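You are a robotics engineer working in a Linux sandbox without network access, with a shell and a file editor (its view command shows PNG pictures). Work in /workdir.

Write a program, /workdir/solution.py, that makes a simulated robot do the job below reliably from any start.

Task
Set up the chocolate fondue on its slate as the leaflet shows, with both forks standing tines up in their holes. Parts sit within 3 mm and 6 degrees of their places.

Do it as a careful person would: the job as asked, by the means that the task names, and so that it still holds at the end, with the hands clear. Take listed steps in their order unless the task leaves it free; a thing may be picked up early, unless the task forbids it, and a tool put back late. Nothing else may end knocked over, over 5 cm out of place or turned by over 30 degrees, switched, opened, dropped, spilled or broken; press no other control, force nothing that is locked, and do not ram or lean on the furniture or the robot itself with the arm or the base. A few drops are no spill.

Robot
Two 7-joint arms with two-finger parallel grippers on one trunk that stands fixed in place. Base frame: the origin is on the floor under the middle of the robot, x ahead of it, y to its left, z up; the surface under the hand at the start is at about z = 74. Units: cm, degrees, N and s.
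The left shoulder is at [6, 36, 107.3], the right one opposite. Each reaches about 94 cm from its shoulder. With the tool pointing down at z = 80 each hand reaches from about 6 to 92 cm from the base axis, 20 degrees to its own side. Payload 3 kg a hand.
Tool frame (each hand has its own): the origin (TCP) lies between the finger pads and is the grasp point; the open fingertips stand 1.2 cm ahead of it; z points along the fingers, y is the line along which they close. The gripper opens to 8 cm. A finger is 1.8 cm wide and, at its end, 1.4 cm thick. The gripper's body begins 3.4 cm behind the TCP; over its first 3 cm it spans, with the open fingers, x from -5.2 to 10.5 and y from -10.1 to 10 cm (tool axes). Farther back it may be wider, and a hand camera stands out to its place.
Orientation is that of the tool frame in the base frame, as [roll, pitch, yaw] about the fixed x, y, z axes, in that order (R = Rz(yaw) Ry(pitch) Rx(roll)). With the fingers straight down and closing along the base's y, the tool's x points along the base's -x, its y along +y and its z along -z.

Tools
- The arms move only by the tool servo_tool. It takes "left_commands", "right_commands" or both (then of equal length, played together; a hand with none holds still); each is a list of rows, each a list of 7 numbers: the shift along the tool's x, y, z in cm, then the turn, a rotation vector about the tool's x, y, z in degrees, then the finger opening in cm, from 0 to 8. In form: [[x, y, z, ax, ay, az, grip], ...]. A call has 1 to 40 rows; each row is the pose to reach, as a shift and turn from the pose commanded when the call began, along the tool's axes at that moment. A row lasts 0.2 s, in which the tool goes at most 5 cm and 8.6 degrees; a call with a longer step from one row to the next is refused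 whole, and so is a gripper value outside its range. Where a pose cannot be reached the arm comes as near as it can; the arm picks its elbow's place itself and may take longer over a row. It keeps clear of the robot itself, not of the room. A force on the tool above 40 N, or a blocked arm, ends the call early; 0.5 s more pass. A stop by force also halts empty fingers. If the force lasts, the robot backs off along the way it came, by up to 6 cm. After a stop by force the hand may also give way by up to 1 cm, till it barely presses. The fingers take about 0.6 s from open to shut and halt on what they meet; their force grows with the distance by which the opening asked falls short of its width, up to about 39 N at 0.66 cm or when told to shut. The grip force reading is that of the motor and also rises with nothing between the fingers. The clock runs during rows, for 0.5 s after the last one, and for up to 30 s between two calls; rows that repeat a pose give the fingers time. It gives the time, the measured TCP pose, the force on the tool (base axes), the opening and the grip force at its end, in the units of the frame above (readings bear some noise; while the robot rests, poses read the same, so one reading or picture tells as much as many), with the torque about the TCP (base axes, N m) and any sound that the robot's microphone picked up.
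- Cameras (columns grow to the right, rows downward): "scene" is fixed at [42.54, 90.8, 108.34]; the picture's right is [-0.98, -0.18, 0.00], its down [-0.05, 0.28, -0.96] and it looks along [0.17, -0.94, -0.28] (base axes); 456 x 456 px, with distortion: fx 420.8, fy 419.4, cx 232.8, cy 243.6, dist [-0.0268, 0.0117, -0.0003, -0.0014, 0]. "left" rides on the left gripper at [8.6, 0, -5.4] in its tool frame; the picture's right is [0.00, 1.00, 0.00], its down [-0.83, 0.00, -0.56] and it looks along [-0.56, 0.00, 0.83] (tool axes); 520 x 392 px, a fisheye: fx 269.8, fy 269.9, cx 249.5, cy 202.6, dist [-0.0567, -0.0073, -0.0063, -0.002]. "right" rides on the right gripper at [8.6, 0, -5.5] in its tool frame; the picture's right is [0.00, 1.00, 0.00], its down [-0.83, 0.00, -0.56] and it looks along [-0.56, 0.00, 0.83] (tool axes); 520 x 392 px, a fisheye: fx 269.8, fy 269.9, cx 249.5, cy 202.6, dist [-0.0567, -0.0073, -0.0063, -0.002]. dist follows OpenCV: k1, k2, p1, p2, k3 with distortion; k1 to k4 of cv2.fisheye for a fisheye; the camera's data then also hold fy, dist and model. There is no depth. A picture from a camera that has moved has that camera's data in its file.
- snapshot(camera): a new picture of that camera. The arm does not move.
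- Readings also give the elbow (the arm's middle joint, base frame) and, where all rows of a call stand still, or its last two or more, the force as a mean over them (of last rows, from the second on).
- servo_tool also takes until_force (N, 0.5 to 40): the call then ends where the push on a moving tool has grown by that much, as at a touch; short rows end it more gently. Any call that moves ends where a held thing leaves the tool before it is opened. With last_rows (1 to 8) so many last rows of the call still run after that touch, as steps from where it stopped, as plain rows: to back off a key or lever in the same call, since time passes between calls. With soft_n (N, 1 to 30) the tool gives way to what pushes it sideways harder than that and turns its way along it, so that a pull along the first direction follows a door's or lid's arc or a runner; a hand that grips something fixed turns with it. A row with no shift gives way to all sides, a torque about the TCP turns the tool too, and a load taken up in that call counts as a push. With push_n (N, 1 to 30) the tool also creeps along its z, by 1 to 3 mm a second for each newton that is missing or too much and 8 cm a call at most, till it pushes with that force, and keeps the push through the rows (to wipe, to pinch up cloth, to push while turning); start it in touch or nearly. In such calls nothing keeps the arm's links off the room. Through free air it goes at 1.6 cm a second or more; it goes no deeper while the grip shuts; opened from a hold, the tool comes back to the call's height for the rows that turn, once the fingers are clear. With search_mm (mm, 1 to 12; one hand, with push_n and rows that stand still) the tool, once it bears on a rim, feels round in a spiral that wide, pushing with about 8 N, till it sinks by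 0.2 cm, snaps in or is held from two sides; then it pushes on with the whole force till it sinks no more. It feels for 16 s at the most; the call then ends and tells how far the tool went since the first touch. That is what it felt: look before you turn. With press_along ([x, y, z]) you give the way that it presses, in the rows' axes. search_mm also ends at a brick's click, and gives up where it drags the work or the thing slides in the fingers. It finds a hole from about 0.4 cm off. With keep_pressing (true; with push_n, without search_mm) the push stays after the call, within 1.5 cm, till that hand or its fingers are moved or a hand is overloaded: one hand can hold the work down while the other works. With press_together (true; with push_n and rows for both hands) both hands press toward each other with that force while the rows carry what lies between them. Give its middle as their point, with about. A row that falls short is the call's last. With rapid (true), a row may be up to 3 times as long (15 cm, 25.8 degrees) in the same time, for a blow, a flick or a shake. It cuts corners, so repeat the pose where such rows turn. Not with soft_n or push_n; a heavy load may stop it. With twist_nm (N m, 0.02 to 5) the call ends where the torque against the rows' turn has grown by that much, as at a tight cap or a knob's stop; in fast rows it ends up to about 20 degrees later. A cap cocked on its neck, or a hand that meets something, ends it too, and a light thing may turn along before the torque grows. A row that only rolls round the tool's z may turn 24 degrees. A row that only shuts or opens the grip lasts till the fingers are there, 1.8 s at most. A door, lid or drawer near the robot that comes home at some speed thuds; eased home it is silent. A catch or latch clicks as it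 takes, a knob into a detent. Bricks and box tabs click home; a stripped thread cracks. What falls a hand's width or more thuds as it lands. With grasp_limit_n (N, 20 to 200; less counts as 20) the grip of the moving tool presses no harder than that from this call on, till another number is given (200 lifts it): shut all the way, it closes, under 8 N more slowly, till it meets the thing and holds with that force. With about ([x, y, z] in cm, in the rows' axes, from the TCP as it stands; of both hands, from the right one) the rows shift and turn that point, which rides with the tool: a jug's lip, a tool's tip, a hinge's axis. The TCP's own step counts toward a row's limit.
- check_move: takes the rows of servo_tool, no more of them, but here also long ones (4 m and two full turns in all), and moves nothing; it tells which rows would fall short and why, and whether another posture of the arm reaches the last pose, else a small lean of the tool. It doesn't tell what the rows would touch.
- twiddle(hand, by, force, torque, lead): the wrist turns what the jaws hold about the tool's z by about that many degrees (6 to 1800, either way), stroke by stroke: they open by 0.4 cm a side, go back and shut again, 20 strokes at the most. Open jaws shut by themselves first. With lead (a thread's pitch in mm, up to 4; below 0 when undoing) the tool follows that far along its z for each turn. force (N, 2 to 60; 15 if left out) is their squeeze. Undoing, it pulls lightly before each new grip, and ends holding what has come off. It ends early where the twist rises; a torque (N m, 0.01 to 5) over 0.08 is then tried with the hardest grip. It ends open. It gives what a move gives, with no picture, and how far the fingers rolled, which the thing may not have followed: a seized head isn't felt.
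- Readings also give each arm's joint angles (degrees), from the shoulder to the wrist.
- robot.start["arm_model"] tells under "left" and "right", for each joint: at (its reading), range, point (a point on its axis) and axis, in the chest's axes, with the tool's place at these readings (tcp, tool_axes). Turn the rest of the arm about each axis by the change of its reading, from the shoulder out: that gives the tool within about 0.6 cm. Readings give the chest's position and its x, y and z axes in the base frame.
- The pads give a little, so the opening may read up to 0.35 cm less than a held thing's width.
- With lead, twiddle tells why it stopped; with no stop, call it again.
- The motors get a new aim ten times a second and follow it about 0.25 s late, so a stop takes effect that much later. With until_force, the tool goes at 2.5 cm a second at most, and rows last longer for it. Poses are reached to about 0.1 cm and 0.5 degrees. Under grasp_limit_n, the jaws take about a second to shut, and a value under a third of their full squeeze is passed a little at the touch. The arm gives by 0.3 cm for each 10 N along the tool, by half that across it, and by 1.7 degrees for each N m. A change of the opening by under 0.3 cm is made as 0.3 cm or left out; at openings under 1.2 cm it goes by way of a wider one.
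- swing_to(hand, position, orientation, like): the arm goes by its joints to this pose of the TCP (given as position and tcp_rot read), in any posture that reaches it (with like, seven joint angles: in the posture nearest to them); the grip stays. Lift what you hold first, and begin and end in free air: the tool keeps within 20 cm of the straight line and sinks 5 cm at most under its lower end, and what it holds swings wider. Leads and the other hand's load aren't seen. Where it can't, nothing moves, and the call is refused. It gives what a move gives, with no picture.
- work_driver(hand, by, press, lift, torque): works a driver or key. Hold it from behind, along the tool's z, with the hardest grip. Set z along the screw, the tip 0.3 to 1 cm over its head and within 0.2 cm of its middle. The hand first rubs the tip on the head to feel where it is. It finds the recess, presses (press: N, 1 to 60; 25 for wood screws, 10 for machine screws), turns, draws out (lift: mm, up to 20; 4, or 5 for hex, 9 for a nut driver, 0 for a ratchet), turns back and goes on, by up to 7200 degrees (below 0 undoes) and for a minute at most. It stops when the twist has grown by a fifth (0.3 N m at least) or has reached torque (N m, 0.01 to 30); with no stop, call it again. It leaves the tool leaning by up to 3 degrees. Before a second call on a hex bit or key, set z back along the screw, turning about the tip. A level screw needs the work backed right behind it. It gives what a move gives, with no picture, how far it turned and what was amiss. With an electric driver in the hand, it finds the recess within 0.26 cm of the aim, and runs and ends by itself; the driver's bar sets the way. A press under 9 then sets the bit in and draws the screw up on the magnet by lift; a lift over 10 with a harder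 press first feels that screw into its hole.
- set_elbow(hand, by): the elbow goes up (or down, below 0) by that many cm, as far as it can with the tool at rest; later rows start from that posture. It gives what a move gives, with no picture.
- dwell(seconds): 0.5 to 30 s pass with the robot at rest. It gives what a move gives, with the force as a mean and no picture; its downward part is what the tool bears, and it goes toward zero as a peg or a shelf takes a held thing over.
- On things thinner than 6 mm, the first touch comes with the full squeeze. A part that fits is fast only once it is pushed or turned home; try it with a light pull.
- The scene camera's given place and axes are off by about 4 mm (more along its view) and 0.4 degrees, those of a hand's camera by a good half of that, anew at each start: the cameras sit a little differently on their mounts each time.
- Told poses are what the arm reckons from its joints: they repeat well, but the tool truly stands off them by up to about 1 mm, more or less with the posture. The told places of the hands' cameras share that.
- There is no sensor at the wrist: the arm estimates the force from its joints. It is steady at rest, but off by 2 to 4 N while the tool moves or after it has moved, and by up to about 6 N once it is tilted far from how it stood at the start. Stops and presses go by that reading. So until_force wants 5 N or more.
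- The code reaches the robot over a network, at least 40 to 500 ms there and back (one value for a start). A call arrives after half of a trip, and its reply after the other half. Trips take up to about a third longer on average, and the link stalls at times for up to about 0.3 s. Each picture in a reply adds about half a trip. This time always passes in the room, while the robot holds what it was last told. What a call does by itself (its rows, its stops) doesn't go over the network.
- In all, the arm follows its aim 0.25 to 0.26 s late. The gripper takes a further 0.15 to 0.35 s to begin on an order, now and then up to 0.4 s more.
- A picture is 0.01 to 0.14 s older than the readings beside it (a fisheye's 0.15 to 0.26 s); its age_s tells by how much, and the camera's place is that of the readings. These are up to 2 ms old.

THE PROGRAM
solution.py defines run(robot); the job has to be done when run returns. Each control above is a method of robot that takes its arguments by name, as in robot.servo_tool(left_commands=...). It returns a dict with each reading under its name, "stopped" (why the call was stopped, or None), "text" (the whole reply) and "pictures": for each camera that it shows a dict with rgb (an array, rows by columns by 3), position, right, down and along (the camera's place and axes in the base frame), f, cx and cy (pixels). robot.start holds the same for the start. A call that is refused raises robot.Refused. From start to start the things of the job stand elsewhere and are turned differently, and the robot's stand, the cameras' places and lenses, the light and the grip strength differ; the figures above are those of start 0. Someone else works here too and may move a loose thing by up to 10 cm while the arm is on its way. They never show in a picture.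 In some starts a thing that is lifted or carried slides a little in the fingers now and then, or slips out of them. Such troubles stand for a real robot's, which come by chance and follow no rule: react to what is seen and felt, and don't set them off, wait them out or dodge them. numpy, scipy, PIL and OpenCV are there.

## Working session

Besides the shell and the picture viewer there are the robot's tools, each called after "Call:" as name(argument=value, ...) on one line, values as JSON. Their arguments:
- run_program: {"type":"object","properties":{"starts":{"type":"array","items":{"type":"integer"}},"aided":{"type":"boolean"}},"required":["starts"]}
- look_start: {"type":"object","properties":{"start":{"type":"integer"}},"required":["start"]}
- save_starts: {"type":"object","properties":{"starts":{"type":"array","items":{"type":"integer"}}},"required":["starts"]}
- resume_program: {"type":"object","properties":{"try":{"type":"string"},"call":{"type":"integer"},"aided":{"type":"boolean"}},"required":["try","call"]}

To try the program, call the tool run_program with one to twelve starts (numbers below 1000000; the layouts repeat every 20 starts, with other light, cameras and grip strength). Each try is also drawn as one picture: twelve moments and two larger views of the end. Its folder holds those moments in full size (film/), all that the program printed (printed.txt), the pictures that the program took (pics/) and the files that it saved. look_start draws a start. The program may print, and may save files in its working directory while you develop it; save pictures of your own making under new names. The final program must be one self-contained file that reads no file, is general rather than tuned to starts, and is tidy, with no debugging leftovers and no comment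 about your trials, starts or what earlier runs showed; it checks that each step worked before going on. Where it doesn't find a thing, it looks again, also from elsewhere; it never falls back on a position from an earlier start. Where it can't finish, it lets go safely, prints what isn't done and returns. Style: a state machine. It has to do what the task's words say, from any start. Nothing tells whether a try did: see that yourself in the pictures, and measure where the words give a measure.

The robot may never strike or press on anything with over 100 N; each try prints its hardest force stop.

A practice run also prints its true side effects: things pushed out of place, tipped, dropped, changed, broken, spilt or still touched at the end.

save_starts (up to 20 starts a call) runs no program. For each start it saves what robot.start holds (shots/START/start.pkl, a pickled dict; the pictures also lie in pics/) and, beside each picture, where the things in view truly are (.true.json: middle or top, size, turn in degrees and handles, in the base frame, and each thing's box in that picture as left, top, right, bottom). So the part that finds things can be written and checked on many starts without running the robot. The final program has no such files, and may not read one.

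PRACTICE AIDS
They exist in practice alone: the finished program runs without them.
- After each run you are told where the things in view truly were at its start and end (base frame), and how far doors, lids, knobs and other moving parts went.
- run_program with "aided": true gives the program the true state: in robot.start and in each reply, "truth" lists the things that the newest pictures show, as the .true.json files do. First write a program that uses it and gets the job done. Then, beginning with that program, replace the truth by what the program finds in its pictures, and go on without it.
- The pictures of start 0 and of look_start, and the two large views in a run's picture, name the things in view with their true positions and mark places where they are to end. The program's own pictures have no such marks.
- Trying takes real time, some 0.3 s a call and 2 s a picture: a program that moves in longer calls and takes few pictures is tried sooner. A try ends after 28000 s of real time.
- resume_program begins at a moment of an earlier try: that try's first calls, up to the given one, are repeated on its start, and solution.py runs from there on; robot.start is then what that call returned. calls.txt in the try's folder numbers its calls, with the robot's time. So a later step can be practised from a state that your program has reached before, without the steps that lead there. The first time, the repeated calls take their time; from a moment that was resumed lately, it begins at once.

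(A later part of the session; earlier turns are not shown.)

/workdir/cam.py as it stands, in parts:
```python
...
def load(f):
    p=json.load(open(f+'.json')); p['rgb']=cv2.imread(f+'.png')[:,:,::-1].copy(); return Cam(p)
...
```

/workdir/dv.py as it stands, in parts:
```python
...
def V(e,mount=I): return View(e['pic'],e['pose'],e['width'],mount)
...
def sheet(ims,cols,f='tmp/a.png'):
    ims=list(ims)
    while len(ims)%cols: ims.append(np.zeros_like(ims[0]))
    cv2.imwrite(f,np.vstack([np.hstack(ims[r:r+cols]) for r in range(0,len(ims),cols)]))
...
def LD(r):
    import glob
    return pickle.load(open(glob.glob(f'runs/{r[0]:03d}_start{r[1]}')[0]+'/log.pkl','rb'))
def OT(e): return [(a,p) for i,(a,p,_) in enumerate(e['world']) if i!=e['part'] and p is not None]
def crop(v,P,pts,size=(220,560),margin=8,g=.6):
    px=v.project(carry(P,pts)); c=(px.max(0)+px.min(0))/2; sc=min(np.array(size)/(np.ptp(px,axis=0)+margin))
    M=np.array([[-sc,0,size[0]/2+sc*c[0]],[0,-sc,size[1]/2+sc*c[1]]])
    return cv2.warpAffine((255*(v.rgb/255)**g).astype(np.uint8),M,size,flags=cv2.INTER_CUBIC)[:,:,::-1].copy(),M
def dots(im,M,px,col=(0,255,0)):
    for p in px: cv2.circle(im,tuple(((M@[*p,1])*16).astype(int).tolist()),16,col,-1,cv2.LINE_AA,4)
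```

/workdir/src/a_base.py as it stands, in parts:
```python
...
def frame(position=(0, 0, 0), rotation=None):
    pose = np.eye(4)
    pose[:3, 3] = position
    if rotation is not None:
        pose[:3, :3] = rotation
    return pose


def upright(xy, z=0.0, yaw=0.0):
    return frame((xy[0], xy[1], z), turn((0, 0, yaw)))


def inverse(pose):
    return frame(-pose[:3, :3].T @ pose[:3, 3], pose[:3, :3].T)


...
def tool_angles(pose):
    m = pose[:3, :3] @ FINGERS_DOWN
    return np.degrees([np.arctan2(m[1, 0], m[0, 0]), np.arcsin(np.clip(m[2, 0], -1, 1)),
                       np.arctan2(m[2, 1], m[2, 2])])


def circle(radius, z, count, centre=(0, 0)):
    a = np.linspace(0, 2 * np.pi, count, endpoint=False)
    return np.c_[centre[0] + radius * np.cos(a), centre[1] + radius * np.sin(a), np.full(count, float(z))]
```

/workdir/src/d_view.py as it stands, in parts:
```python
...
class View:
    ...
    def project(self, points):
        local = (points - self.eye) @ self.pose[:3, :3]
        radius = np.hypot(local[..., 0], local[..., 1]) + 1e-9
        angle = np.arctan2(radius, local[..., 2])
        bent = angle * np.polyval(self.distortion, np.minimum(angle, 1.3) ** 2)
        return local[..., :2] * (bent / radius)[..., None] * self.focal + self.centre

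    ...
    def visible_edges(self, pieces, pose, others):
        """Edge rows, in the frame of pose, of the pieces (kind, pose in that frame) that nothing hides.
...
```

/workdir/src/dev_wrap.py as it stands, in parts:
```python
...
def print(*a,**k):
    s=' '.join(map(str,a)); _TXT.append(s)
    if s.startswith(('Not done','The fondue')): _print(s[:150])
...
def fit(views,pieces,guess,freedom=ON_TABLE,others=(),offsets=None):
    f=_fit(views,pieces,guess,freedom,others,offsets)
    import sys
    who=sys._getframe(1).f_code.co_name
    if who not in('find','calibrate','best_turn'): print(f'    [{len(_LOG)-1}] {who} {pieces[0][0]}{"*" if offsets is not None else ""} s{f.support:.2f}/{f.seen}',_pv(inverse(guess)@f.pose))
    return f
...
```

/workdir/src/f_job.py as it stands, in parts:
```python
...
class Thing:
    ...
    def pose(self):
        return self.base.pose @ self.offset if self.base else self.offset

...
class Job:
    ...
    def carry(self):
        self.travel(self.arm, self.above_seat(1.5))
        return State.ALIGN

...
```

```bash
cd /workdir && cat src/e_find.py src/dev_wrap.py
```

```text
# ---------------------------------------------------------------------------------------------- finding

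CELL = 0.25
MAP_X, MAP_Y = np.meshgrid(np.arange(30, 104, CELL), np.arange(-62, 54, CELL), indexing="ij")


def ramp(values, low, high):
    return np.clip((values - low) / (high - low), 0, 1)


class TableMap:
    """A picture laid out on the table as seen from above, its colours taken relative to the table's."""

    def __init__(self, view):
        self.view = view
        self.layers = {}
        self.table = np.zeros(3)
        *colours, shown = self.layer(0.0)
        work_area = shown & (np.abs(MAP_X - 63) < 17) & (np.abs(MAP_Y) < 28)
        self.table = np.array([np.median(c[work_area]) for c in colours])
        self.layers = {}

    def layer(self, height):
        """Warmth (red against blue), redness (red against green), light, and which cells the picture shows."""
        if height not in self.layers:
            points = np.dstack([MAP_X, MAP_Y, np.full(MAP_X.shape, TABLE + height)])
            red, green, blue = np.moveaxis(np.log(self.view.sample(self.view.project(points)) + 4), 2, 0)
            colours = np.array([red - blue, red - green, (red + green + blue) / 3]) - self.table[:, None, None]
            self.layers[height] = (*colours, self.view.shows(points.reshape(-1, 3)).reshape(MAP_X.shape))
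        return self.layers[height]

    def evidence(self, kind, height):
        """How much each cell's colour is that of the kind of thing, from 0 to 1."""
        warmth, redness, light, shown = self.layer(height)
        grey = ramp(-warmth, 0.12, 0.28)
        if kind == "slate":
            value = grey * ramp(-light, -0.7, -0.5)
        elif kind == "holder":
            value = ramp(warmth, 0.12, 0.27) * ramp(-redness, -0.5, -0.35)
        elif kind == "ring":
            value = np.maximum(grey * ramp(-light, -0.6, -0.3), ramp(-light, 0.7, 1.1) * ramp(-warmth, -0.1, 0.05))
        elif kind == "pot":
            value = ramp(redness, 0.25, 0.5)
        elif kind == "candle":
            value = ramp(-warmth, 0.02, 0.18) * ramp(light - cv2.blur(light, (33, 33)), 0.15, 0.5)
        elif kind == "leg":
            value = ramp(cv2.blur(light, (21, 21)) - light, 0.15, 0.6)
        else:
            value = ramp(warmth - cv2.blur(warmth, (15, 15)), 0.08, 0.3)
        return (value * shown).astype(np.float32)

    def seeds(self, kind, height, shape, yaws, count):
        """Likely places and turns of a thing that covers the shape (a function of x and y) at the height."""
        evidence = self.evidence(kind, height)
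        x, y = np.meshgrid(*[np.arange(-14.5, 14.6, CELL)] * 2, indexing="ij")
        scores = []
        for yaw in yaws:
            c, s = np.cos(np.radians(yaw)), np.sin(np.radians(yaw))
            inside = shape(c * x + s * y, c * y - s * x).astype(np.uint8)
            border = cv2.dilate(inside, cv2.getStructuringElement(cv2.MORPH_ELLIPSE, (11, 11))) - inside
            kernel = (inside / inside.sum() - 0.7 * border / border.sum()).astype(np.float32)
            scores.append(cv2.filter2D(evidence, -1, kernel, borderType=cv2.BORDER_CONSTANT))
        best, best_yaw = np.max(scores, axis=0), np.argmax(scores, axis=0)
        for _ in range(count):
            cell = np.unravel_index(best.argmax(), best.shape)
            if best[cell] < 0.2:
                return
            yield upright((MAP_X[cell], MAP_Y[cell]), TABLE, yaws[best_yaw[cell]]), best[cell]
            best[np.hypot(MAP_X - MAP_X[cell], MAP_Y - MAP_Y[cell]) < 4] = 0


def block(half):
    return lambda x, y: (np.abs(x) < half[0]) & (np.abs(y) < half[1])


def band(inner, outer):
    return lambda x, y: (np.hypot(x, y) >= inner) & (np.hypot(x, y) < outer)


def pot_shape(x, y):
    return band(POT_RADIUS - 0.5, POT_RADIUS + 0.1)(x, y) | block((0.9, 2.5))(x, y + 7.6)


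# For each kind: height and shape of its top, the turns to match its colours at, further turns to fit its outline at.
PATTERNS = {
    "slate": (SLATE_HEIGHT, block(SLATE_HALF), range(0, 180, 6), (0, 180)),
    "holder": (HOLDER_HEIGHT, block(HOLDER_HALF), range(0, 180, 6), (0, 180)),
    "ring": (RING_HEIGHT, band(RING_INNER, RING_OUTER), (0,), range(0, 120, 12)),
    "pot": (POT_HEIGHT - 0.4, pot_shape, range(0, 360, 8), (0,)),
    "candle": (CANDLE_HEIGHT, band(0, CANDLE_RADIUS), (0,), (0,)),
}


def find(table_map, pieces, others):
    """The best fit, and its merit, of a thing (the first of the pieces) that stands on the table."""
    kind = pieces[0][0]
    height, shape, yaws, turns = PATTERNS[kind]
    offsets = level_offsets(0.6, 0, 0.3) if kind in ("ring", "candle") else level_offsets(1.2, 6, 0.3)
    best, best_merit = None, 0.0
    for seed, colour in table_map.seeds(kind, height, shape, yaws, 3):
        if colour + 1 < best_merit:
            break
        for angle in turns:
            found = fit([table_map.view], pieces, seed @ upright((0, 0), 0, angle), ON_TABLE, others, offsets)
            if found.holds(0.4, 25) and colour + found.support > best_merit:
                best, best_merit = found, colour + found.support
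    return best, best_merit


def best_turn(view, pieces, pose, others):
    """The ring's fit under the turn at which its three holes match best."""
    fits = [fit([view], pieces, pose @ upright((0, 0), 0, angle), ON_TABLE, others) for angle in range(-60, 60, 4)]
    return max(fits, key=lambda found: found.support)


def clutter(table_map, things):
    """Obstacles for whatever else stands behind and to the right of the kit, as balls.

    Wooden things are taken as tall. Pale ones, such as the leaflets, are taken to lean back from their foot.
    """
    warmth, _, light, shown = table_map.layer(0.0)
    warmth = cv2.blur(warmth, (3, 3))
    points = np.c_[MAP_X.ravel(), MAP_Y.ravel(), np.full(MAP_X.size, TABLE)]
    known = hidden(points, table_map.view.eye, things, 1.0).reshape(MAP_X.shape)
    slate = next(pose for kind, pose in things if kind == "slate")
    free = shown & ~known & (MAP_X > 55)

    def patches(mask):
        mask = cv2.morphologyEx((mask & free).astype(np.uint8), cv2.MORPH_OPEN, np.ones((5, 5), np.uint8))
        filled = np.zeros_like(mask)
        for contour in cv2.findContours(mask, cv2.RETR_EXTERNAL, cv2.CHAIN_APPROX_SIMPLE)[0]:
            if cv2.contourArea(contour) * CELL ** 2 > 25:
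                cv2.drawContours(filled, [contour], -1, 1, -1)
        return filled

    pale = patches((warmth < -0.12) & (light > -0.5) & (MAP_X > slate[0, 3]))
    behind = np.maximum.accumulate(pale, axis=0)
    heights = np.minimum(2.05 * CELL * np.cumsum(behind, axis=0) + 0.5 * behind, 27)
    heights = np.maximum(heights, 15.5 * patches((warmth > 0.2) & (MAP_Y < slate[1, 3] - 15)))
    x, y, heights = (a[::6, ::6].ravel() for a in (MAP_X, MAP_Y, heights))
    return np.c_[x, y, TABLE + heights - 0.5, np.full(len(x), 0.5)][heights > 0]




# ---- dev logging
import pickle,time,traceback
_print=print; _TXT=[]
def print(*a,**k):
    s=' '.join(map(str,a)); _TXT.append(s)
    if s.startswith(('Not done','The fondue')): _print(s[:150])
_LOG=[]; _J=[None]; _ST=['']; _TR=[None]
def _pv(P): return np.r_[P[:3,3],Rotation.from_matrix(P[:3,:3]).as_rotvec(degrees=True)]
class _R:
    def __init__(s,r): s.r=r; s.start=r.start; s.Refused=r.Refused
    def snapshot(s,**k):
        r=s.r.snapshot(**k); j=_J[0]; a=j.arms.get(k['camera']); _TR[0]=r.get('truth')
        _LOG.append(dict(tag=_ST[0],t=a and a.reply['t'],hand=k['camera'],pic=r['pictures'][k['camera']],truth=r.get('truth'),pose=a and a.pose,width=a and a.width,mount=a and a.mount,kind=j.part.kind if j.part else '',
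            world=[(t.kind,t.pose if t.known else None,type(t.base).__name__ if isinstance(t.base,Arm) else t.base and t.base.kind) for t in j.things],part=j.things.index(j.part) if j.part else None,hold=j.hold,grasp=j.plan and j.plan.grasp))
        return r
    def __getattr__(s,n):
        def f(**k):
            r=getattr(s.r,n)(**k)
            if r.get('stopped') and 'as much as was asked' not in r['stopped']: print('    STOP',r['stopped'])
            snd=[l for l in r['text'].split('\n') if 'sound' in l.lower() or 'heard' in l.lower()]
            if snd: print('    SOUND',snd)
            return r
        return f
_fit=fit
def fit(views,pieces,guess,freedom=ON_TABLE,others=(),offsets=None):
    f=_fit(views,pieces,guess,freedom,others,offsets)
    import sys
    who=sys._getframe(1).f_code.co_name
    if who not in('find','calibrate','best_turn'): print(f'    [{len(_LOG)-1}] {who} {pieces[0][0]}{"*" if offsets is not None else ""} s{f.support:.2f}/{f.seen}',_pv(inverse(guess)@f.pose))
    return f
_find=find
def find(m,pieces,others,*a,**k):
    f,mer=_find(m,pieces,others,*a,**k); print(f'    [{len(_LOG)-1}] find {pieces[0][0]} m{mer:.2f}',*((f'{f.support:.2f}/{f.seen}',f.pose[:3,3],round(yaw_of(f.pose))) if f else ())); return f,mer
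def _wrap(name):
    m=getattr(Job,name)
    def g(j):
        _ST[0]=name; t0=time.process_time()
        print(f"{name} {j.step.name if j.step else ''} t{j.arm.reply['t']}")
        try: r=m(j)
        except Setback as e: print('    SETBACK',e); raise
        if name=='choose' and j.plan and j.step: print('    plan',j.plan.hand,j.part.pose[:3,3],tool_angles(j.part.pose@j.plan.grasp),tool_angles(j.seat@j.plan.grasp),round(j.plan.cost,1))
        if name=='calibrate': print('    mounts',*[_pv(a.mount) for a in j.arms.values() if a.mount is not None])
        if name=='grasp': print('    width',j.arm.width)
        if name in('check',) and _TR[0]:
            T=_TR[0]['things'] if isinstance(_TR[0],dict) else _TR[0]
            print('    truth',[(t['centre'],t['yaw'],t['tilt'],t['foot_top_z']) for t in T if t['name'].endswith(j.part.kind) and np.linalg.norm(np.array(t['centre'][:2])-j.seat[:2,3])<3.2],j.seat[:3,3])
        if time.process_time()-t0>5: print('    cpu',round(time.process_time()-t0,1))
        return r
    setattr(Job,name,g)
for _s in State:
    if hasattr(Job,_s.name.lower()): _wrap(_s.name.lower())
_lower=Arm.lower
def _low(a,d,*x,**k):
    j=_J[0]; off=lambda:(j.part.pose[:3,3]-j.seat[:3,3])@turn((0,0,tool_angles(a.aim)[0]))
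    b=off(); r=_lower(a,d,*x,**k); print('    lower',r,b,'->',off(),a.reply[a.hand+'_contact_force']); return r
Arm.lower=_low
def run(robot):
    np.set_printoptions(precision=2,suppress=True,linewidth=200)
    j=_J[0]=Job(_R(robot))
    try: j.run()
    except Exception: traceback.print_exc(); raise
    finally: pickle.dump(_LOG,open('log.pkl','wb')); open('dev.txt','w').write('\n'.join(_TXT)+'\n')
```

```bash
cd /workdir && cat src/f_job.py
```

```text
# ---------------------------------------------------------------------------------------------- the job

RING_SEAT = SLATE_HEIGHT + LEG_LENGTH - 2 * PEG_LENGTH


@dataclass
class Thing:
    """A thing and its pose, kept relative to what it rides on: the holder, the slate, an arm or nothing."""
    kind: str
    base: object = None
    offset: np.ndarray = None

    __eq__, __hash__ = object.__eq__, object.__hash__

    @property
    def known(self):
        return self.offset is not None and getattr(self.base, "known", True)

    @property
    def pose(self):
        return self.base.pose @ self.offset if self.base else self.offset

    def put(self, pose, base=None):
        self.base, self.offset = base, inverse(base.pose) @ pose if base else pose


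@dataclass
class Step:
    """A step of the leaflet: a kind of part, its seat on the slate, how deep it sinks in, and the part once there."""
    name: str
    kind: str
    seat: np.ndarray
    sink: float
    part: Thing = None


def leaflet():
    return [Step("candle", "candle", upright(WARMER, SLATE_HEIGHT - RECESS_DEPTH), RECESS_DEPTH),
            *[Step(f"leg {n}", "leg", upright(hole, SLATE_HEIGHT - PEG_LENGTH), PEG_LENGTH)
              for n, hole in enumerate(LEG_HOLES, 1)],
            Step("ring", "ring", upright(WARMER, RING_SEAT), PEG_LENGTH),
            Step("pot", "pot", upright(WARMER, RING_SEAT + RING_HEIGHT - POT_FOOT), POT_FOOT),
            *[Step(f"fork {n}", "fork", upright(hole, SLATE_HEIGHT - FORK_SINK), FORK_SINK)
              for n, hole in enumerate(FORK_HOLES, 1)]]


class State(Enum):
    LOOK_AROUND = auto()
    CALIBRATE = auto()
    CHOOSE = auto()
    SIGHT = auto()
    APPROACH = auto()
    GRASP = auto()
    LIFT = auto()
    CARRY = auto()
    ALIGN = auto()
    INSERT = auto()
    RELEASE = auto()
    CHECK = auto()
    RECOVER = auto()
    GIVE_UP = auto()
    PARK = auto()
    END = auto()


LOOKOUTS = [("left", (50, 20, 110), 0), ("right", (50, -16, 110), 0), ("left", (66, 14, 108), 0),
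            ("right", (66, -14, 108), 0), ("left", (62, 28, 104), -50), ("right", (48, 0, 104), 50)]
MERIT = {"slate": 1.1, "holder": 1.3, "ring": 1.0, "pot": 0.95, "candle": 1.35}
HELD_WIDTH = {"candle": 3.7, "leg": 1.35, "ring": 2.77, "pot": 0.55, "fork": 0.2}
HOVER = {"candle": 2.8, "leg": 4.5, "ring": 2.4, "pot": 3.4, "fork": 4.6}
NEARBY = level_offsets(0.9, 4.5)
SLIDES = np.array([frame((0, 0, z), turn((0, a, 0))) for z in np.arange(-0.8, 2.0, 0.1) for a in np.arange(-16, 16, 0.8)])
HELD_FAST, HELD_LOOSE = (0.04, 0.05, 0.03, 0.7, 0.4, 1.0), (0.04, 0.05, 0.3, 0.7, 3.0, 1.0)
AS_SEEN = (0.5, 0.5, 0.05, 0.1, 0.1, 3.0)
NUDGES = [(0, 0), (0, 0), (0.1, 0), (-0.1, 0), (0, 0.1), (0, -0.1), (0, 0), (0.18, 0), (-0.18, 0)]
MOST_VISITS = 14


class Job:
    """The state machine. Each state is the method of its name, and returns the next state."""

    def __init__(self, robot):
        self.arms = {hand: Arm(robot, hand) for hand in SIDE}
        self.slate, self.holder = Thing("slate"), Thing("holder")
        self.things = [self.slate, self.holder, Thing("pot"), Thing("ring"), Thing("candle"),
                       *[Thing("leg", self.holder, upright(slot, HOLDER_HEIGHT - PEG_LENGTH)) for slot in LEG_SLOTS],
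                       *[Thing("fork", self.holder, upright(slot, HOLDER_HEIGHT - FORK_SINK)) for slot in FORK_SLOTS]]
        self.steps = leaflet()
        self.clutter = np.zeros((0, 4))
        self.arm = self.arms["left"]
        self.step = self.part = self.plan = self.source = self.hold = None
        self.misses = 0
        self.trouble = ""

    def run(self):
        state, visits = State.LOOK_AROUND, Counter()
        while state is not State.END:
            visits[state, self.step and self.step.name] += 1
            if max(visits.values()) > MOST_VISITS:
                visits.clear()
                state = State.GIVE_UP
            try:
                state = getattr(self, state.name.lower())()
            except Setback as setback:
                self.trouble = str(setback)
                state = {State.GIVE_UP: State.PARK, State.PARK: State.END}.get(state, State.RECOVER)
        undone = [step.name for step in self.steps if not step.part]
        print(f"Not done: {', '.join(undone)} ({self.trouble})." if undone else "The fondue is set up.")

    # ------------------------------------------------------------------------------------------ what is where

    @property
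    def holding(self):
        return self.part is not None and self.part.base is self.arm

    @property
    def seat(self):
        return self.slate.pose @ self.step.seat @ upright((0, 0), 0, self.plan.spin)

    def placed(self, *but):
        """Kind and pose of the things whose place is known."""
        return [(thing.kind, thing.pose) for thing in self.things if thing.known and thing not in but]

    def obstacles(self, *but):
        return np.vstack([self.clutter, *[body(*thing) for thing in self.placed(*but)]])

    def group(self, thing):
        """The outline pieces of a thing and of what rides on it, and the other things, which may hide them."""
        riders = [other for other in self.things if other.base is thing]
        return [(thing.kind, np.eye(4))] + [(r.kind, r.offset) for r in riders], self.placed(thing, *riders)

    def relocate(self, view, thing):
        """Measures a thing on the table anew, near its last place or else anywhere. Tells whether it was seen."""
        pieces, others = self.group(thing)
        found = fit([view], pieces, thing.pose, ON_TABLE, others, NEARBY)
        if not found.holds(0.5, 25):
            found, merit = find(TableMap(view), pieces, others)
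            if merit < MERIT[thing.kind]:
                return False
        if thing.kind == "ring":
            found = best_turn(view, pieces, found.pose, others)
        thing.put(found.pose)
        return True

    def measure_slate(self, view):
        """Measures the slate closely near its last place, and tells whether it was seen there."""
        pieces, others = [("slate", np.eye(4))], self.placed(self.slate)
        found = fit([view], pieces, self.slate.pose, AS_SEEN, others)
        if not found.holds(0.7, 40):
            found = max(found, fit([view], pieces, self.slate.pose, AS_SEEN, others, NEARBY), key=lambda f: f.support)
        if found.holds(0.5, 40):
            self.slate.put(upright(found.pose[:2, 3], TABLE, yaw_of(found.pose)))
        return found.holds(0.5, 40)

    def measure_hold(self, view):
        """Measures how the part sits in the fingers, and tells whether it was seen there."""
        pieces, others, tool = [(self.part.kind, self.hold)], self.placed(self.part), self.arm.pose
        found = fit([view], pieces, tool, HELD_FAST, others)
        slid = fit([view], pieces, tool, HELD_LOOSE, others, SLIDES)
        if slid.support > found.support + 0.08:
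            found = slid
        if found.holds(0.4):
            self.part.put(found.pose @ self.hold, self.arm)
            if found is slid:
                self.hold = self.part.offset
        return found.holds(0.4)

    # ------------------------------------------------------------------------------------------ getting about

    def travel(self, arm, target):
        """Takes a hand, with the part if it holds one, to the target on a way that is clear of all known things."""
        if self.holding and arm is self.arm:
            load = body(self.part.kind, self.part.offset)
            way, pace = route(arm.hand, arm.aim, target, arm.width, self.obstacles(self.part), load), 0.7
        else:
            way, pace = route(arm.hand, arm.aim, target, max(arm.opening, arm.width), self.obstacles()), 1.0
        if way is None:
            raise Setback("no clear way")
        if way:
            arm.move(*way, step=4.0 * pace, angle_step=8.0 * pace)

    def withdraw(self, arm):
        rest = tool_pose((40, 35 * SIDE[arm.hand], 108))
        if apart(arm.aim, rest) > 1:
            self.travel(arm, rest)

    def take_turn(self, hand):
        """Gets the other arm out of the way of the one that is to work."""
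        for arm in self.arms.values():
            if arm.hand != hand:
                self.withdraw(arm)
        self.arm = self.arms[hand]

    def first_free(self, poses):
        """The first of the tool poses that the working arm can take with room to spare, or None."""
        obstacles = self.obstacles()
        return next((pose for pose in poses
                     if burden(self.arm.hand, pose, self.arm.opening, obstacles, least=2.0, ample=2.1) < 3), None)

    # ------------------------------------------------------------------------------------------ the states

    def look_around(self):
        """Finds all that stands on the table, from further lookouts for as long as something is missing."""
        loose = [thing for thing in self.things if thing.base is None]
        merits, maps = dict.fromkeys(loose, 0.0), []
        for hand, position, yaw in LOOKOUTS:
            arm = self.arms[hand]
            if len(maps) >= 2:
                self.withdraw(self.arms[next(other for other in SIDE if other != hand)])
            self.travel(arm, tool_pose(position, yaw))
            maps.append(TableMap(arm.look()))
            for thing in loose:
                found, merit = find(maps[-1], self.group(thing)[0], [])
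                if merit > max(merits[thing], MERIT[thing.kind]):
                    merits[thing] = merit
                    thing.put(found.pose)
            missing = [thing.kind for thing in loose if not merits[thing]]
            if len(maps) >= 2 and not missing:
                break
        if missing:
            self.trouble = "not found: " + ", ".join(missing)
            return State.GIVE_UP
        if not len(self.clutter):
            self.clutter = np.vstack([clutter(table_map, self.placed()) for table_map in maps[:2]])
        return State.CALIBRATE

    def calibrate(self):
        """Finds how each hand's camera sits on its mount, by looking at the slate under three turns of the wrist."""
        for hand in ("right", "left"):
            if self.arms[hand].mount is not None:
                continue
            self.take_turn(hand)
            toward = unit((shoulder(hand) - self.slate.pose[:3, 3]) * (1, 1, 0))
            views = []
            for yaw in (-70, 0, 70):
                pose = self.first_free(tool_pose(self.slate.pose[:3, 3] + back * toward + UP * rise, yaw - 25 * SIDE[hand])
                                       for back in (4, 8, 12, 16, 20) for rise in (21, 25))
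                if pose is not None:
                    self.travel(self.arm, pose)
                    views.append(self.arm.look())
            result = calibrate(views, self.slate.pose, self.placed(self.slate))
            if result is None:
                self.trouble = "the slate isn't seen clearly"
                return State.LOOK_AROUND
            self.arm.mount, self.slate.offset = result
        return State.CHOOSE

    def choose(self):
        """Picks the leaflet's next step, and the part, hand and grasp for it."""
        self.step = next((step for step in self.steps if not step.part), None)
        if self.step is None:
            return State.PARK
        kind, seat, used = self.step.kind, self.slate.pose @ self.step.seat, [step.part for step in self.steps]
        hand_costs = {hand: 0.0 if arm is self.arm else 0.7 for hand, arm in self.arms.items()}
        plans = {part: best_plan(kind, part.pose, seat, self.obstacles(part), hand_costs)
                 for part in self.things if part.kind == kind and part not in used}
        plans = {part: plan for part, plan in plans.items() if plan}
        if not plans:
            self.trouble = f"no hand can get at the {kind}"
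            return State.LOOK_AROUND
        self.part = min(plans, key=lambda part: plans[part].cost)
        self.plan = plans[self.part]
        self.take_turn(self.plan.hand)
        self.arm.opening = JAWS[kind]
        return State.SIGHT if kind in ("ring", "pot") else State.APPROACH

    def sight(self):
        """Measures the slate from above the seat beforehand, since the ring or the pot will hide much of it."""
        self.travel(self.arm, shifted(self.seat @ self.plan.grasp, UP * 4))
        return State.APPROACH if self.measure_slate(self.arm.look()) else State.LOOK_AROUND

    def approach(self):
        """Comes down onto the part in stages and looks at it at each, since it may be moved meanwhile."""
        arm, anchor = self.arm, self.part.base or self.part
        pick, hover = self.part.pose @ self.plan.grasp, HOVER[self.part.kind]
        high = self.first_free(at_height(pick, z) for z in np.arange(CRUISE, pick[2, 3] + hover + 3, -3))
        rises = [hover, 0.0] if high is None else [high[2, 3] - pick[2, 3], hover, 0.0]
        self.travel(arm, shifted(pick, UP * rises[0]))
        for rise in rises:
            if rise < rises[0]:
                target = shifted(self.part.pose @ self.plan.grasp, UP * rise)
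                arm.move(at_height(target, arm.aim[2, 3] - 0.5), target, step=0.8, until_force=7)
            if not self.relocate(arm.look(), anchor):
                raise Setback(f"the {anchor.kind} isn't where it was")
            distance, angle = gap_between(pick, self.part.pose @ self.plan.grasp)
            if distance > (1.5 if rise else 0.4) or angle > 10:
                raise Setback(f"the {anchor.kind} has moved")
            pick = self.part.pose @ self.plan.grasp
        return State.GRASP

    def grasp(self):
        arm, part = self.arm, self.part
        arm.settle(part.pose @ self.plan.grasp)
        arm.grip(0.0, grasp_limit_n=20 if part.kind == "candle" else 200)
        if abs(arm.width - HELD_WIDTH[part.kind]) > (0.12 if part.kind == "fork" else 0.3):
            raise Setback(f"the fingers missed the {part.kind}")
        self.source = Thing(part.kind, part.base, part.offset)
        in_hand = inverse(arm.pose) @ part.pose
        self.hold = shifted(in_hand, (0, -(in_hand @ self.plan.grasp)[1, 3], 0))
        part.base, part.offset = arm, self.hold
        self.misses = 0
        return State.LIFT

    def lift(self):
        self.arm.move(shifted(self.arm.aim, UP * 2.6), step=1.0)
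        if not self.measure_hold(self.arm.look()):
            raise Setback(f"the {self.part.kind} isn't seen in the fingers")
        return State.CARRY

    def above_seat(self, gap):
        """The tool pose that holds the part upright at the gap above the mouth of its seat."""
        return shifted(self.seat, UP * (self.step.sink + gap)) @ inverse(self.part.offset)

    def carry(self):
        self.travel(self.arm, self.above_seat(1.5))
        return State.ALIGN

    def align(self):
        """Measures the part in the fingers and the slate in the same picture, and lines the two up."""
        for _ in range(3):
            view = self.arm.look()
            if not self.measure_hold(view):
                raise Setback(f"the {self.part.kind} isn't seen in the fingers")
            if not self.measure_slate(view) and self.part.kind not in ("ring", "pot"):
                raise Setback("the slate isn't where it was")
            distance, angle = gap_between(self.arm.pose, self.above_seat(0.6))
            if distance < 0.3 and angle < 1.5:
                break
            self.arm.move(self.above_seat(0.6), step=0.6, angle_step=2.0)
        return State.INSERT

    def insert(self):
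        """Lowers the part till it bears. If that is on the rim, lifts it off again for another try."""
        arm = self.arm
        heading = turn((0, 0, tool_angles(arm.aim)[0]))
        target = shifted(self.above_seat(0.25), heading @ (*NUDGES[self.misses], 0))
        arm.move(target, step=0.3)
        arm.settle(target)
        touched = arm.lower(self.step.sink + 0.25 + 0.9)
        self.measure_hold(arm.look())
        height = self.part.pose[2, 3] - self.seat[2, 3]
        if touched and height < 0.5 * self.step.sink:
            return State.RELEASE
        arm.move(self.above_seat(0.6), step=0.6)
        self.misses += 1
        if self.misses < len(NUDGES):
            return State.ALIGN
        self.trouble = f"the {self.part.kind} doesn't go into its seat"
        return State.GIVE_UP

    def release(self):
        self.part.put(self.seat, self.slate)
        self.arm.grip(JAWS[self.part.kind] - 0.6)
        self.arm.move(shifted(self.arm.aim, UP * 4), step=1.5)
        return State.CHECK

    def check(self):
        view = self.arm.look()
        self.measure_slate(view)
        found = fit([view], [(self.part.kind, np.eye(4))], self.seat, (0.2, 0.2, 0.2, 2, 2, 3), self.placed(self.part))
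        self.checked = found
        self.step.part = self.part
        return State.CHOOSE

    def recover(self):
        arm = self.arm
        if self.holding and abs(arm.width - HELD_WIDTH[self.part.kind]) > (0.12 if self.part.kind == "fork" else 0.3):
            arm.look()
            arm.move(shifted(arm.aim, UP * 8))
            arm.look()
            self.part.base, self.part.offset = self.source.base, self.source.offset
            return State.GIVE_UP
        if self.holding:
            arm.move(shifted(arm.aim, UP * 2))
            return State.CARRY
        arm.grip(JAWS[self.part.kind] if self.part else 8.0)
        arm.move(at_height(arm.aim, max(arm.aim[2, 3], min(arm.aim[2, 3] + 8, CRUISE))), step=2.0)
        return State.LOOK_AROUND if "isn't where" in self.trouble else State.CHOOSE

    def give_up(self):
        if self.holding:
            self.travel(self.arm, shifted(self.source.pose, UP * 2) @ inverse(self.part.offset))
            self.arm.lower(2.6)
            self.arm.grip(JAWS[self.part.kind])
            self.part.put(self.part.pose)
        return State.PARK

    def park(self):
        self.withdraw(self.arm)
        for arm in self.arms.values():
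            self.withdraw(arm)
        return State.END


def run(robot):
    Job(robot).run()
```

```bash
cd /workdir && cat dv.py an.py t15.py tune.py; ls runs; ls runs/008_start101 | head -20
```

```text
import json,pickle,time,os
for f in ['a_base','b_arm','c_plan','d_view','e_find','dev_truth']:
    if os.path.exists(f'src/{f}.py'): exec(open(f'src/{f}.py').read())
np.set_printoptions(precision=2,suppress=True,linewidth=200)
I=np.eye(4)
def V(e,mount=I): return View(e['pic'],e['pose'],e['width'],mount)
def TW(e): t=e['truth']; return true_world(t['things'] if isinstance(t,dict) else t)
def overlay(view,pieces,pose,others=(),size=360,label=''):
    rows=view.visible_edges(pieces,pose,others)
    rows=rows[rows[:,9]>0]
    if len(rows)==0: return np.zeros((size,size,3),np.uint8)
    px,n=view.normals(rows,pose); f,_,d=view.match(rows,pose,2.)
    c=(px.max(0)+px.min(0))/2; sc=size/(np.ptp(px,axis=0).max()+24)
    M=np.array([[-sc,0,size/2+sc*c[0]],[0,-sc,size/2+sc*c[1]]])
    im=cv2.warpAffine((255*(view.rgb/255)**.6).astype(np.uint8),M,(size,size),flags=cv2.INTER_CUBIC)[:,:,::-1].copy()
    for p,q,dd,lo in zip(px,f,d,rows[:,10]):
        a=tuple(((M@[*p,1])*16).astype(int).tolist()); ok=dd>.5 and np.linalg.norm(p-q)<.9*lo
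        cv2.circle(im,a,20,(0,255,0) if ok else (0,0,255),-1,cv2.LINE_AA,4)
    cv2.putText(im,label,(3,14),0,.45,(255,255,0),1); return im
def sheet(ims,cols,f='tmp/a.png'):
    ims=list(ims)
    while len(ims)%cols: ims.append(np.zeros_like(ims[0]))
    cv2.imwrite(f,np.vstack([np.hstack(ims[r:r+cols]) for r in range(0,len(ims),cols)]))
def pv(P): 
    return np.r_[P[:3,3],Rotation.from_matrix(P[:3,:3]).as_rotvec(degrees=True)]

def LD(r):
    import glob
    return pickle.load(open(glob.glob(f'runs/{r[0]:03d}_start{r[1]}')[0]+'/log.pkl','rb'))
def OT(e): return [(a,p) for i,(a,p,_) in enumerate(e['world']) if i!=e['part'] and p is not None]
def crop(v,P,pts,size=(220,560),margin=8,g=.6):
    px=v.project(carry(P,pts)); c=(px.max(0)+px.min(0))/2; sc=min(np.array(size)/(np.ptp(px,axis=0)+margin))
    M=np.array([[-sc,0,size[0]/2+sc*c[0]],[0,-sc,size[1]/2+sc*c[1]]])
    return cv2.warpAffine((255*(v.rgb/255)**g).astype(np.uint8),M,size,flags=cv2.INTER_CUBIC)[:,:,::-1].copy(),M
def dots(im,M,px,col=(0,255,0)):
    for p in px: cv2.circle(im,tuple(((M@[*p,1])*16).astype(int).tolist()),16,col,-1,cv2.LINE_AA,4)
import sys,glob,re
exec(open('dv.py').read())
def TT(e): t=e['truth']; return (t['things'] if isinstance(t,dict) else t) or []
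H={'leg':3.9,'fork':8.1,'candle':.9,'ring':.5,'pot':2.85}
for d in sorted(sum([glob.glob(f'runs/{a}*') for a in sys.argv[1:]],[])):
    L=pickle.load(open(d+'/log.pkl','rb')); txt=open(d+'/dev.txt').read().split('\n')
    print('==',d,len(L),'pics; lowers',sum('lower' in l for l in txt))
    for i,l in enumerate(txt):
        if any(w in l for w in('SETBACK','STOP','SOUND','cpu','Not done')): print('   ',[x for x in txt[:i] if x[:1]!=' '][-1],'|',l.strip()[:110])
        if 'lower' in l:
            v=[float(x) for x in re.findall(r'-?\d+\.\d*',l)]
            if abs(v[5])>.3 or 'False' in l: print('   ',[x for x in txt[:i] if x[:1]!=' '][-1],'|',l.strip())
    if not L[0]['truth']: continue
    last=None
    for k,e in enumerate(L):
        if e['tag'] in('lift','align','insert') :
            if e['tag']=='lift': hold=e['hold']; last=np.zeros(3)
            c=carry(e['pose']@hold,(0,-2.6 if e['kind']=='pot' else 0,H[e['kind']]))
            ts=[t for t in TT(e) if t['name'].endswith(e['kind'])]
            if not ts: continue
            t=min(ts,key=lambda t:np.linalg.norm(t['centre']-c)); dd=(t['centre']-c)@e['pose'][:3,:3]
            if np.linalg.norm(dd-last)>.25: print(f"    [{k}] {e['tag']} {e['kind']} true offset in tool",dd,'tilt',t['tilt'],'w',e['width']); last=dd
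exec(open('dv.py').read()); exec(open('src/f_job.py').read())
import sys
run_=int(sys.argv[1])
seats=leaflet()
for s in map(int,sys.argv[2:]):
    L=LD((run_,s)); print('==',s)
    for k,e in enumerate(L):
        if e['tag']=='lift': hold=e['hold']
        if e['tag']=='insert' and e['kind'] in('leg','fork','candle'):
            v=V(e,e['mount']); S=e['world'][0][1]; oth=OT(e)
            fs=fit([v],[('slate',I)],S,AS_SEEN,[(a,p) for a,p,_ in e['world'][1:]])
            fh=fit([v],[(e['kind'],hold)],e['pose'],HELD_FAST,oth); P=fh.pose@hold; P0=e['pose']@hold
            seat=min((fs.pose@st.seat for st in seats if st.kind==e['kind']),key=lambda q:apart(q,P))
            R=turn((0,0,tool_angles(e['pose'])[0])); pe=e['world'][e['part']][1]
            print(k,e['kind'],e['hand'][0],'IN ' if L[k+1]['tag']=='check' else 'rim','lean',round(tool_angles(e['pose'])[1]),'fit',(P[:3,3]-seat[:3,3])@R,'prior',(P0[:3,3]-seat[:3,3])@R,'slate moved',(carry(fs.pose@inverse(S),seat[:3,3])-seat[:3,3])@R,round(fh.support,2),round(fs.support,2))
exec(open('dv.py').read())
_outline=outline
def tune(kind,make,p0,groups,free=None,reaches=(6,5,4,3,2,2,1.5,1.5),prior=.5):
    """groups: list of (views, pose, freedom, others)"""
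    global outline
    names=list(p0); p=np.array([p0[n] for n in names],float); x0=p.copy()
    off=[np.zeros(int((np.array(g[2])>0).sum())) for g in groups]
    def setp(p):
        global outline
        outline=lambda k,eye,p=p: make(eye,**dict(zip(names,p))) if k==kind else _outline(k,eye)
    def pose(g,o): f=np.array(g[2],float); return g[1]@offset_pose(o@np.diag(f)[f>0])
    for reach in reaches:
        setp(p); S=[]
        for gi,g in enumerate(groups):
            P=pose(g,off[gi])
            for v in g[0]:
                eye=carry(inverse(P),v.eye); allr=outline(kind,eye); pts=carry(P,allr[:,:3])
                keep=v.shows(pts)&~hidden(pts,v.eye,[(kind,P)],-.06)&~hidden(pts,v.eye,g[3],.1)&(allr[:,9]>0)
                if keep.sum()<3: continue
                f,n,d=v.match(allr[keep],P,reach); S.append((gi,v,keep,eye,f,n,np.sqrt(d*allr[keep,9])))
        def res(x):
            q=x[:len(p)]; o=np.split(x[len(p):],np.cumsum([len(a) for a in off])[:-1]); r=[(q-x0)/prior,x[len(p):]]
            for gi,v,keep,eye,f,n,w in S:
                rows=make(eye,**dict(zip(names,q)))[keep]
                r.append(((v.project(carry(pose(groups[gi],o[gi]),rows[:,:3]))-f)*n).sum(1)*w)
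            return np.concatenate(r)
        x=least_squares(res,np.r_[p,np.concatenate(off)],loss='cauchy',f_scale=.3*reach).x
        p=x[:len(p)]; off=np.split(x[len(p):],np.cumsum([len(a) for a in off])[:-1])
    setp(p); print({n:round(float(a),3) for n,a in zip(names,p)})
    ims=[]
    for g,o in zip(groups,off):
        P=pose(g,o); print('  off',pv(inverse(g[1])@P))
        ims+=[overlay(v,[(kind,I)],P,g[3],size=420) for v in g[0]]
    return ims
002_start1
003_start2
004_start2
005_start2
006_start0
006_start2
007_start2
008_start101
008_start103
008_start104
008_start105
008_start106
008_start107
008_start108
008_start109
calls.txt
dev.txt
film
film.png
log.pkl
pics
printed.txt
solution.py
```

View /workdir/start0/pics/000_left.png

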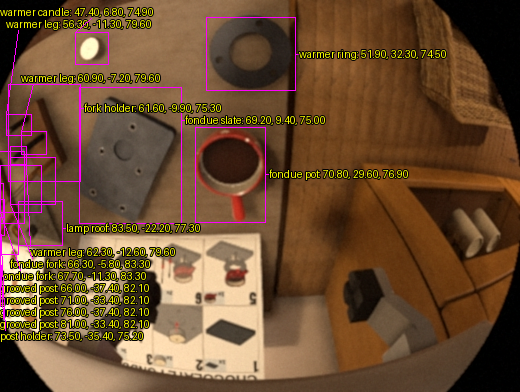

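```bash
cd /workdir && cat > t16.py <<'E'
exec(open('dv.py').read()); exec(open('src/f_job.py').read())
import sys,glob
def TT(e): t=e['truth']; return (t['things'] if isinstance(t,dict) else t) or []
H={'leg':3.9,'fork':8.1,'candle':.9,'ring':.5,'pot':2.85}
SL=np.array([frame((0,0,-d)) for d in np.arange(-0.5,2.6,0.05)])
FAST={'leg':(.08,.08,.03,.5,.4,1),'fork':(.08,.1,.03,.7,.4,1)}
kinds=sys.argv[1].split(',')
for d in sorted(sum([glob.glob(f'runs/{a}*') for a in sys.argv[2:]],[])):
    L=pickle.load(open(d+'/log.pkl','rb')); print('==',d)
    for k,e in enumerate(L):
        if e['tag']=='lift': hold=e['hold']
        if e['tag'] in('lift','align','insert') and e['kind'] in kinds:
            kind=e['kind']; v=V(e,e['mount']); T=e['pose']; F=upright(T[:2,3],T[2,3],tool_angles(T)[0]); off=inverse(F)@T@hold
            fr=np.array(FAST.get(kind,(.08,.05,.03,1,1,1.5)))
            a=fit([v],[(kind,off)],F,fr,OT(e)); b=fit([v],[(kind,off)],F,fr+(0,0,.3,0,0,0),OT(e),SL)
            cc=(0,-2.6 if kind=='pot' else 0,H[kind]); c=carry(T@hold,cc)
            ts=[t for t in TT(e) if t['name'].endswith(kind)]
            if not ts: continue
            t=min(ts,key=lambda t:np.linalg.norm(t['centre']-c)); dd=(t['centre']-c)@F[:3,:3]
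            ea=(carry(a.pose@off,cc)-c)@F[:3,:3]; eb=(carry(b.pose@off,cc)-c)@F[:3,:3]
            flag='!!' if abs((eb if b.support>a.support+.08 else ea)[2]-dd[2])>.25 else ''
            if flag or abs(eb[2]-dd[2])>.25 or abs(dd[2])>.2 or a.support<.6: print(k,e['tag'],kind,'true',dd,t['tilt'],f'fast {a.support:.2f}/{a.seen}',ea,f'slid {b.support:.2f}',eb,flag)
E
python t16.py fork,leg,candle,ring,pot 006 007 008
```

```text
== runs/006_start0
== runs/006_start2Traceback (most recent call last):
  File "/workdir/t16.py", line 9, in <module>
    L=pickle.load(open(d+'/log.pkl','rb')); print('==',d)
                  ~~~~^^^^^^^^^^^^^^^^^^^
FileNotFoundError: [Errno 2] No such file or directory: 'runs/007_start2/log.pkl'
```

```bash
cd /workdir && python t16.py fork,leg,candle,ring,pot 008
```

```text
== runs/008_start101
11 lift candle true [-0.01  0.08 -0.05] 0 fast 0.53/45 [-0.01 -0.02 -0.01] slid 0.52 [ 0.01 -0.02 -0.03] 
45 align ring true [ 0.12 -0.06 -0.27] 0 fast 0.56/122 [-0.03 -0.07 -0.1 ] slid 0.82 [ 0.16 -0.08 -0.26] 
46 align ring true [ 0.13 -0.05 -0.26] 0 fast 0.37/124 [-0.08 -0.    0.02] slid 0.82 [ 0.1  -0.05 -0.28] 
47 insert ring true [ 0.05 -0.03 -0.3 ] 0 fast 0.37/126 [-0.12 -0.04  0.  ] slid 0.82 [ 0.12 -0.05 -0.29] 
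64 insert fork true [ 0.03 -0.01  0.02] 5 fast 0.91/59 [ 0.12 -0.04  0.  ] slid 0.93 [ 0.05 -0.04  0.33] 
== runs/008_start103
12 align candle true [-0.04 -0.06 -0.01] 0 fast 0.59/43 [-0.01 -0.02 -0.  ] slid 0.54 [ 0.01 -0.02 -0.02] 
33 insert leg true [-0.06  0.05  0.02] 0 fast 0.53/46 [ 0.   -0.07  0.  ] slid 0.82 [-0.06 -0.07  0.07] 
69 align fork true [ 0.1   0.01 -0.01] 0 fast 0.85/59 [ 0.09 -0.02  0.  ] slid 0.76 [-0.    0.01  0.36] 
70 align fork true [0.06 0.03 0.02] 0 fast 0.71/59 [ 0.07 -0.01  0.  ] slid 0.74 [0.04 0.02 0.31] 
76 align fork true [ 0.05 -0.03 -0.03] 8 fast 0.69/59 [ 0.03 -0.03  0.  ] slid 0.72 [ 0.08 -0.02  0.46] 
77 align fork true [ 0.03  0.   -0.03] 8 fast 0.83/59 [ 0.05 -0.    0.  ] slid 0.78 [-0.03  0.    0.26] 
== runs/008_start104
77 insert fork true [-0.22  0.   -0.02] 0 fast 0.69/42 [-0.01 -0.09 -0.  ] slid 0.88 [ 0.   -0.09 -0.27] !!
== runs/008_start105
69 align fork true [ 0.   -0.06  0.08] 0 fast 0.60/59 [ 0.06 -0.01  0.  ] slid 0.54 [-0.01  0.01  0.39] 
77 insert fork true [-0.08 -0.    0.01] 0 fast 0.59/40 [-0.01 -0.02 -0.  ] slid 0.61 [ 0.03 -0.02 -0.16] 
== runs/008_start106
38 insert leg true [ 0.01 -0.03  0.04] 0 fast 0.59/52 [ 0.02 -0.01  0.01] slid 0.82 [-0.03 -0.02  0.08] 
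53 lift pot true [ 0.13  0.21 -1.48] 2 fast 0.11/95 [ 0.13 -0.02  0.08] slid 0.87 [ 0.2   0.06 -1.67] 
54 align pot true [ 0.28  0.23 -1.83] 2 fast 0.07/95 [-0.07 -0.01  0.05] slid 0.77 [ 0.37  0.02 -1.94] 
55 align pot true [ 0.27  0.2  -1.8 ] 1 fast 0.07/95 [-0.07 -0.02  0.06] slid 0.77 [ 0.34  0.02 -1.88] 
56 insert pot true [ 0.39  0.18 -1.76] 0 fast 0.03/96 [0.01 0.   0.01] slid 0.79 [ 0.39  0.02 -1.84] 
63 align fork true [ 0.09 -0.1  -0.  ] 1 fast 0.82/59 [ 0.07 -0.05 -0.  ] slid 0.82 [ 0.   -0.03  0.26] 
70 align fork true [ 0.04 -0.01  0.01] 2 fast 0.76/59 [0.07 0.01 0.  ] slid 0.74 [0.   0.02 0.29] 
== runs/008_start107
70 align fork true [ 0.04  0.06 -0.01] 0 fast 0.59/59 [0.07 0.   0.  ] slid 0.57 [ 0.04 -0.    0.08] 
71 align fork true [-0.05  0.07 -0.02] 2 fast 0.67/59 [0.06 0.06 0.  ] slid 0.65 [0.02 0.04 0.42] 
== runs/008_start108
25 lift leg true [-0.01 -0.06  0.07] 0 fast 0.56/57 [ 0.04 -0.02  0.01] slid 0.73 [-0.02 -0.01  0.08] 
28 insert leg true [ 0.06 -0.02  0.08] 0 fast 0.58/53 [ 0.06  0.02 -0.  ] slid 0.79 [0.   0.03 0.11] 
78 align fork true [ 0.01 -0.07  0.04] 0 fast 0.83/59 [0.04 0.01 0.  ] slid 0.84 [-0.03  0.01  0.31] 
83 lift fork true [-0.08 -0.02 -0.03] 0 fast 0.83/59 [-0.01  0.   -0.  ] slid 0.78 [ 0.01 -0.    0.24] 
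86 insert fork true [-0.1  -0.06  0.01] 0 fast 0.77/40 [0.01 0.05 0.  ] slid 0.77 [ 0.04  0.05 -0.37] 
== runs/008_start109
61 align fork true [ 0.1  -0.03 -0.01] 0 fast 0.71/59 [ 0.04 -0.05  0.  ] slid 0.73 [ 0.01 -0.05  0.45] 
65 insert fork true [ 0.06 -0.06 -0.  ] 0 fast 0.78/40 [-0.01 -0.07 -0.  ] slid 0.89 [ 0.02 -0.07 -0.25] !!
```

```bash
cd /workdir && cat > t17.py <<'E'
exec(open('dv.py').read()); exec(open('src/f_job.py').read())
ims=[]
for s,ks in ((103,(69,76)),(104,(77,)),(105,(69,)),(107,(71,)),(109,(61,65)),(108,(86,))):
    L=LD((8,s))
    for k in ks:
        e=L[k]; hold=[x for x in L[:k+1] if x['tag']=='lift'][-1]['hold']; v=V(e,e['mount']); T=e['pose']; F=upright(T[:2,3],T[2,3],tool_angles(T)[0]); off=inverse(F)@T@hold
        a=fit([v],[('fork',off)],F,(.08,.1,.03,.7,.4,1),OT(e)); P=a.pose@off
        im,M=crop(v,P,np.vstack([circle(.6,0,8),circle(.6,8.5,8)]),(200,620))
        rows=v.visible_edges([('fork',I)],P,OT(e)); dots(im,M,v.project(carry(P,rows[:,:3]))); cv2.putText(im,f'{s} {k} {e["tag"]}',(3,14),0,.45,(255,255,0),1)
        ims.append(im)
sheet(ims,8)
E
python t17.py
```

```text
(no output)
```

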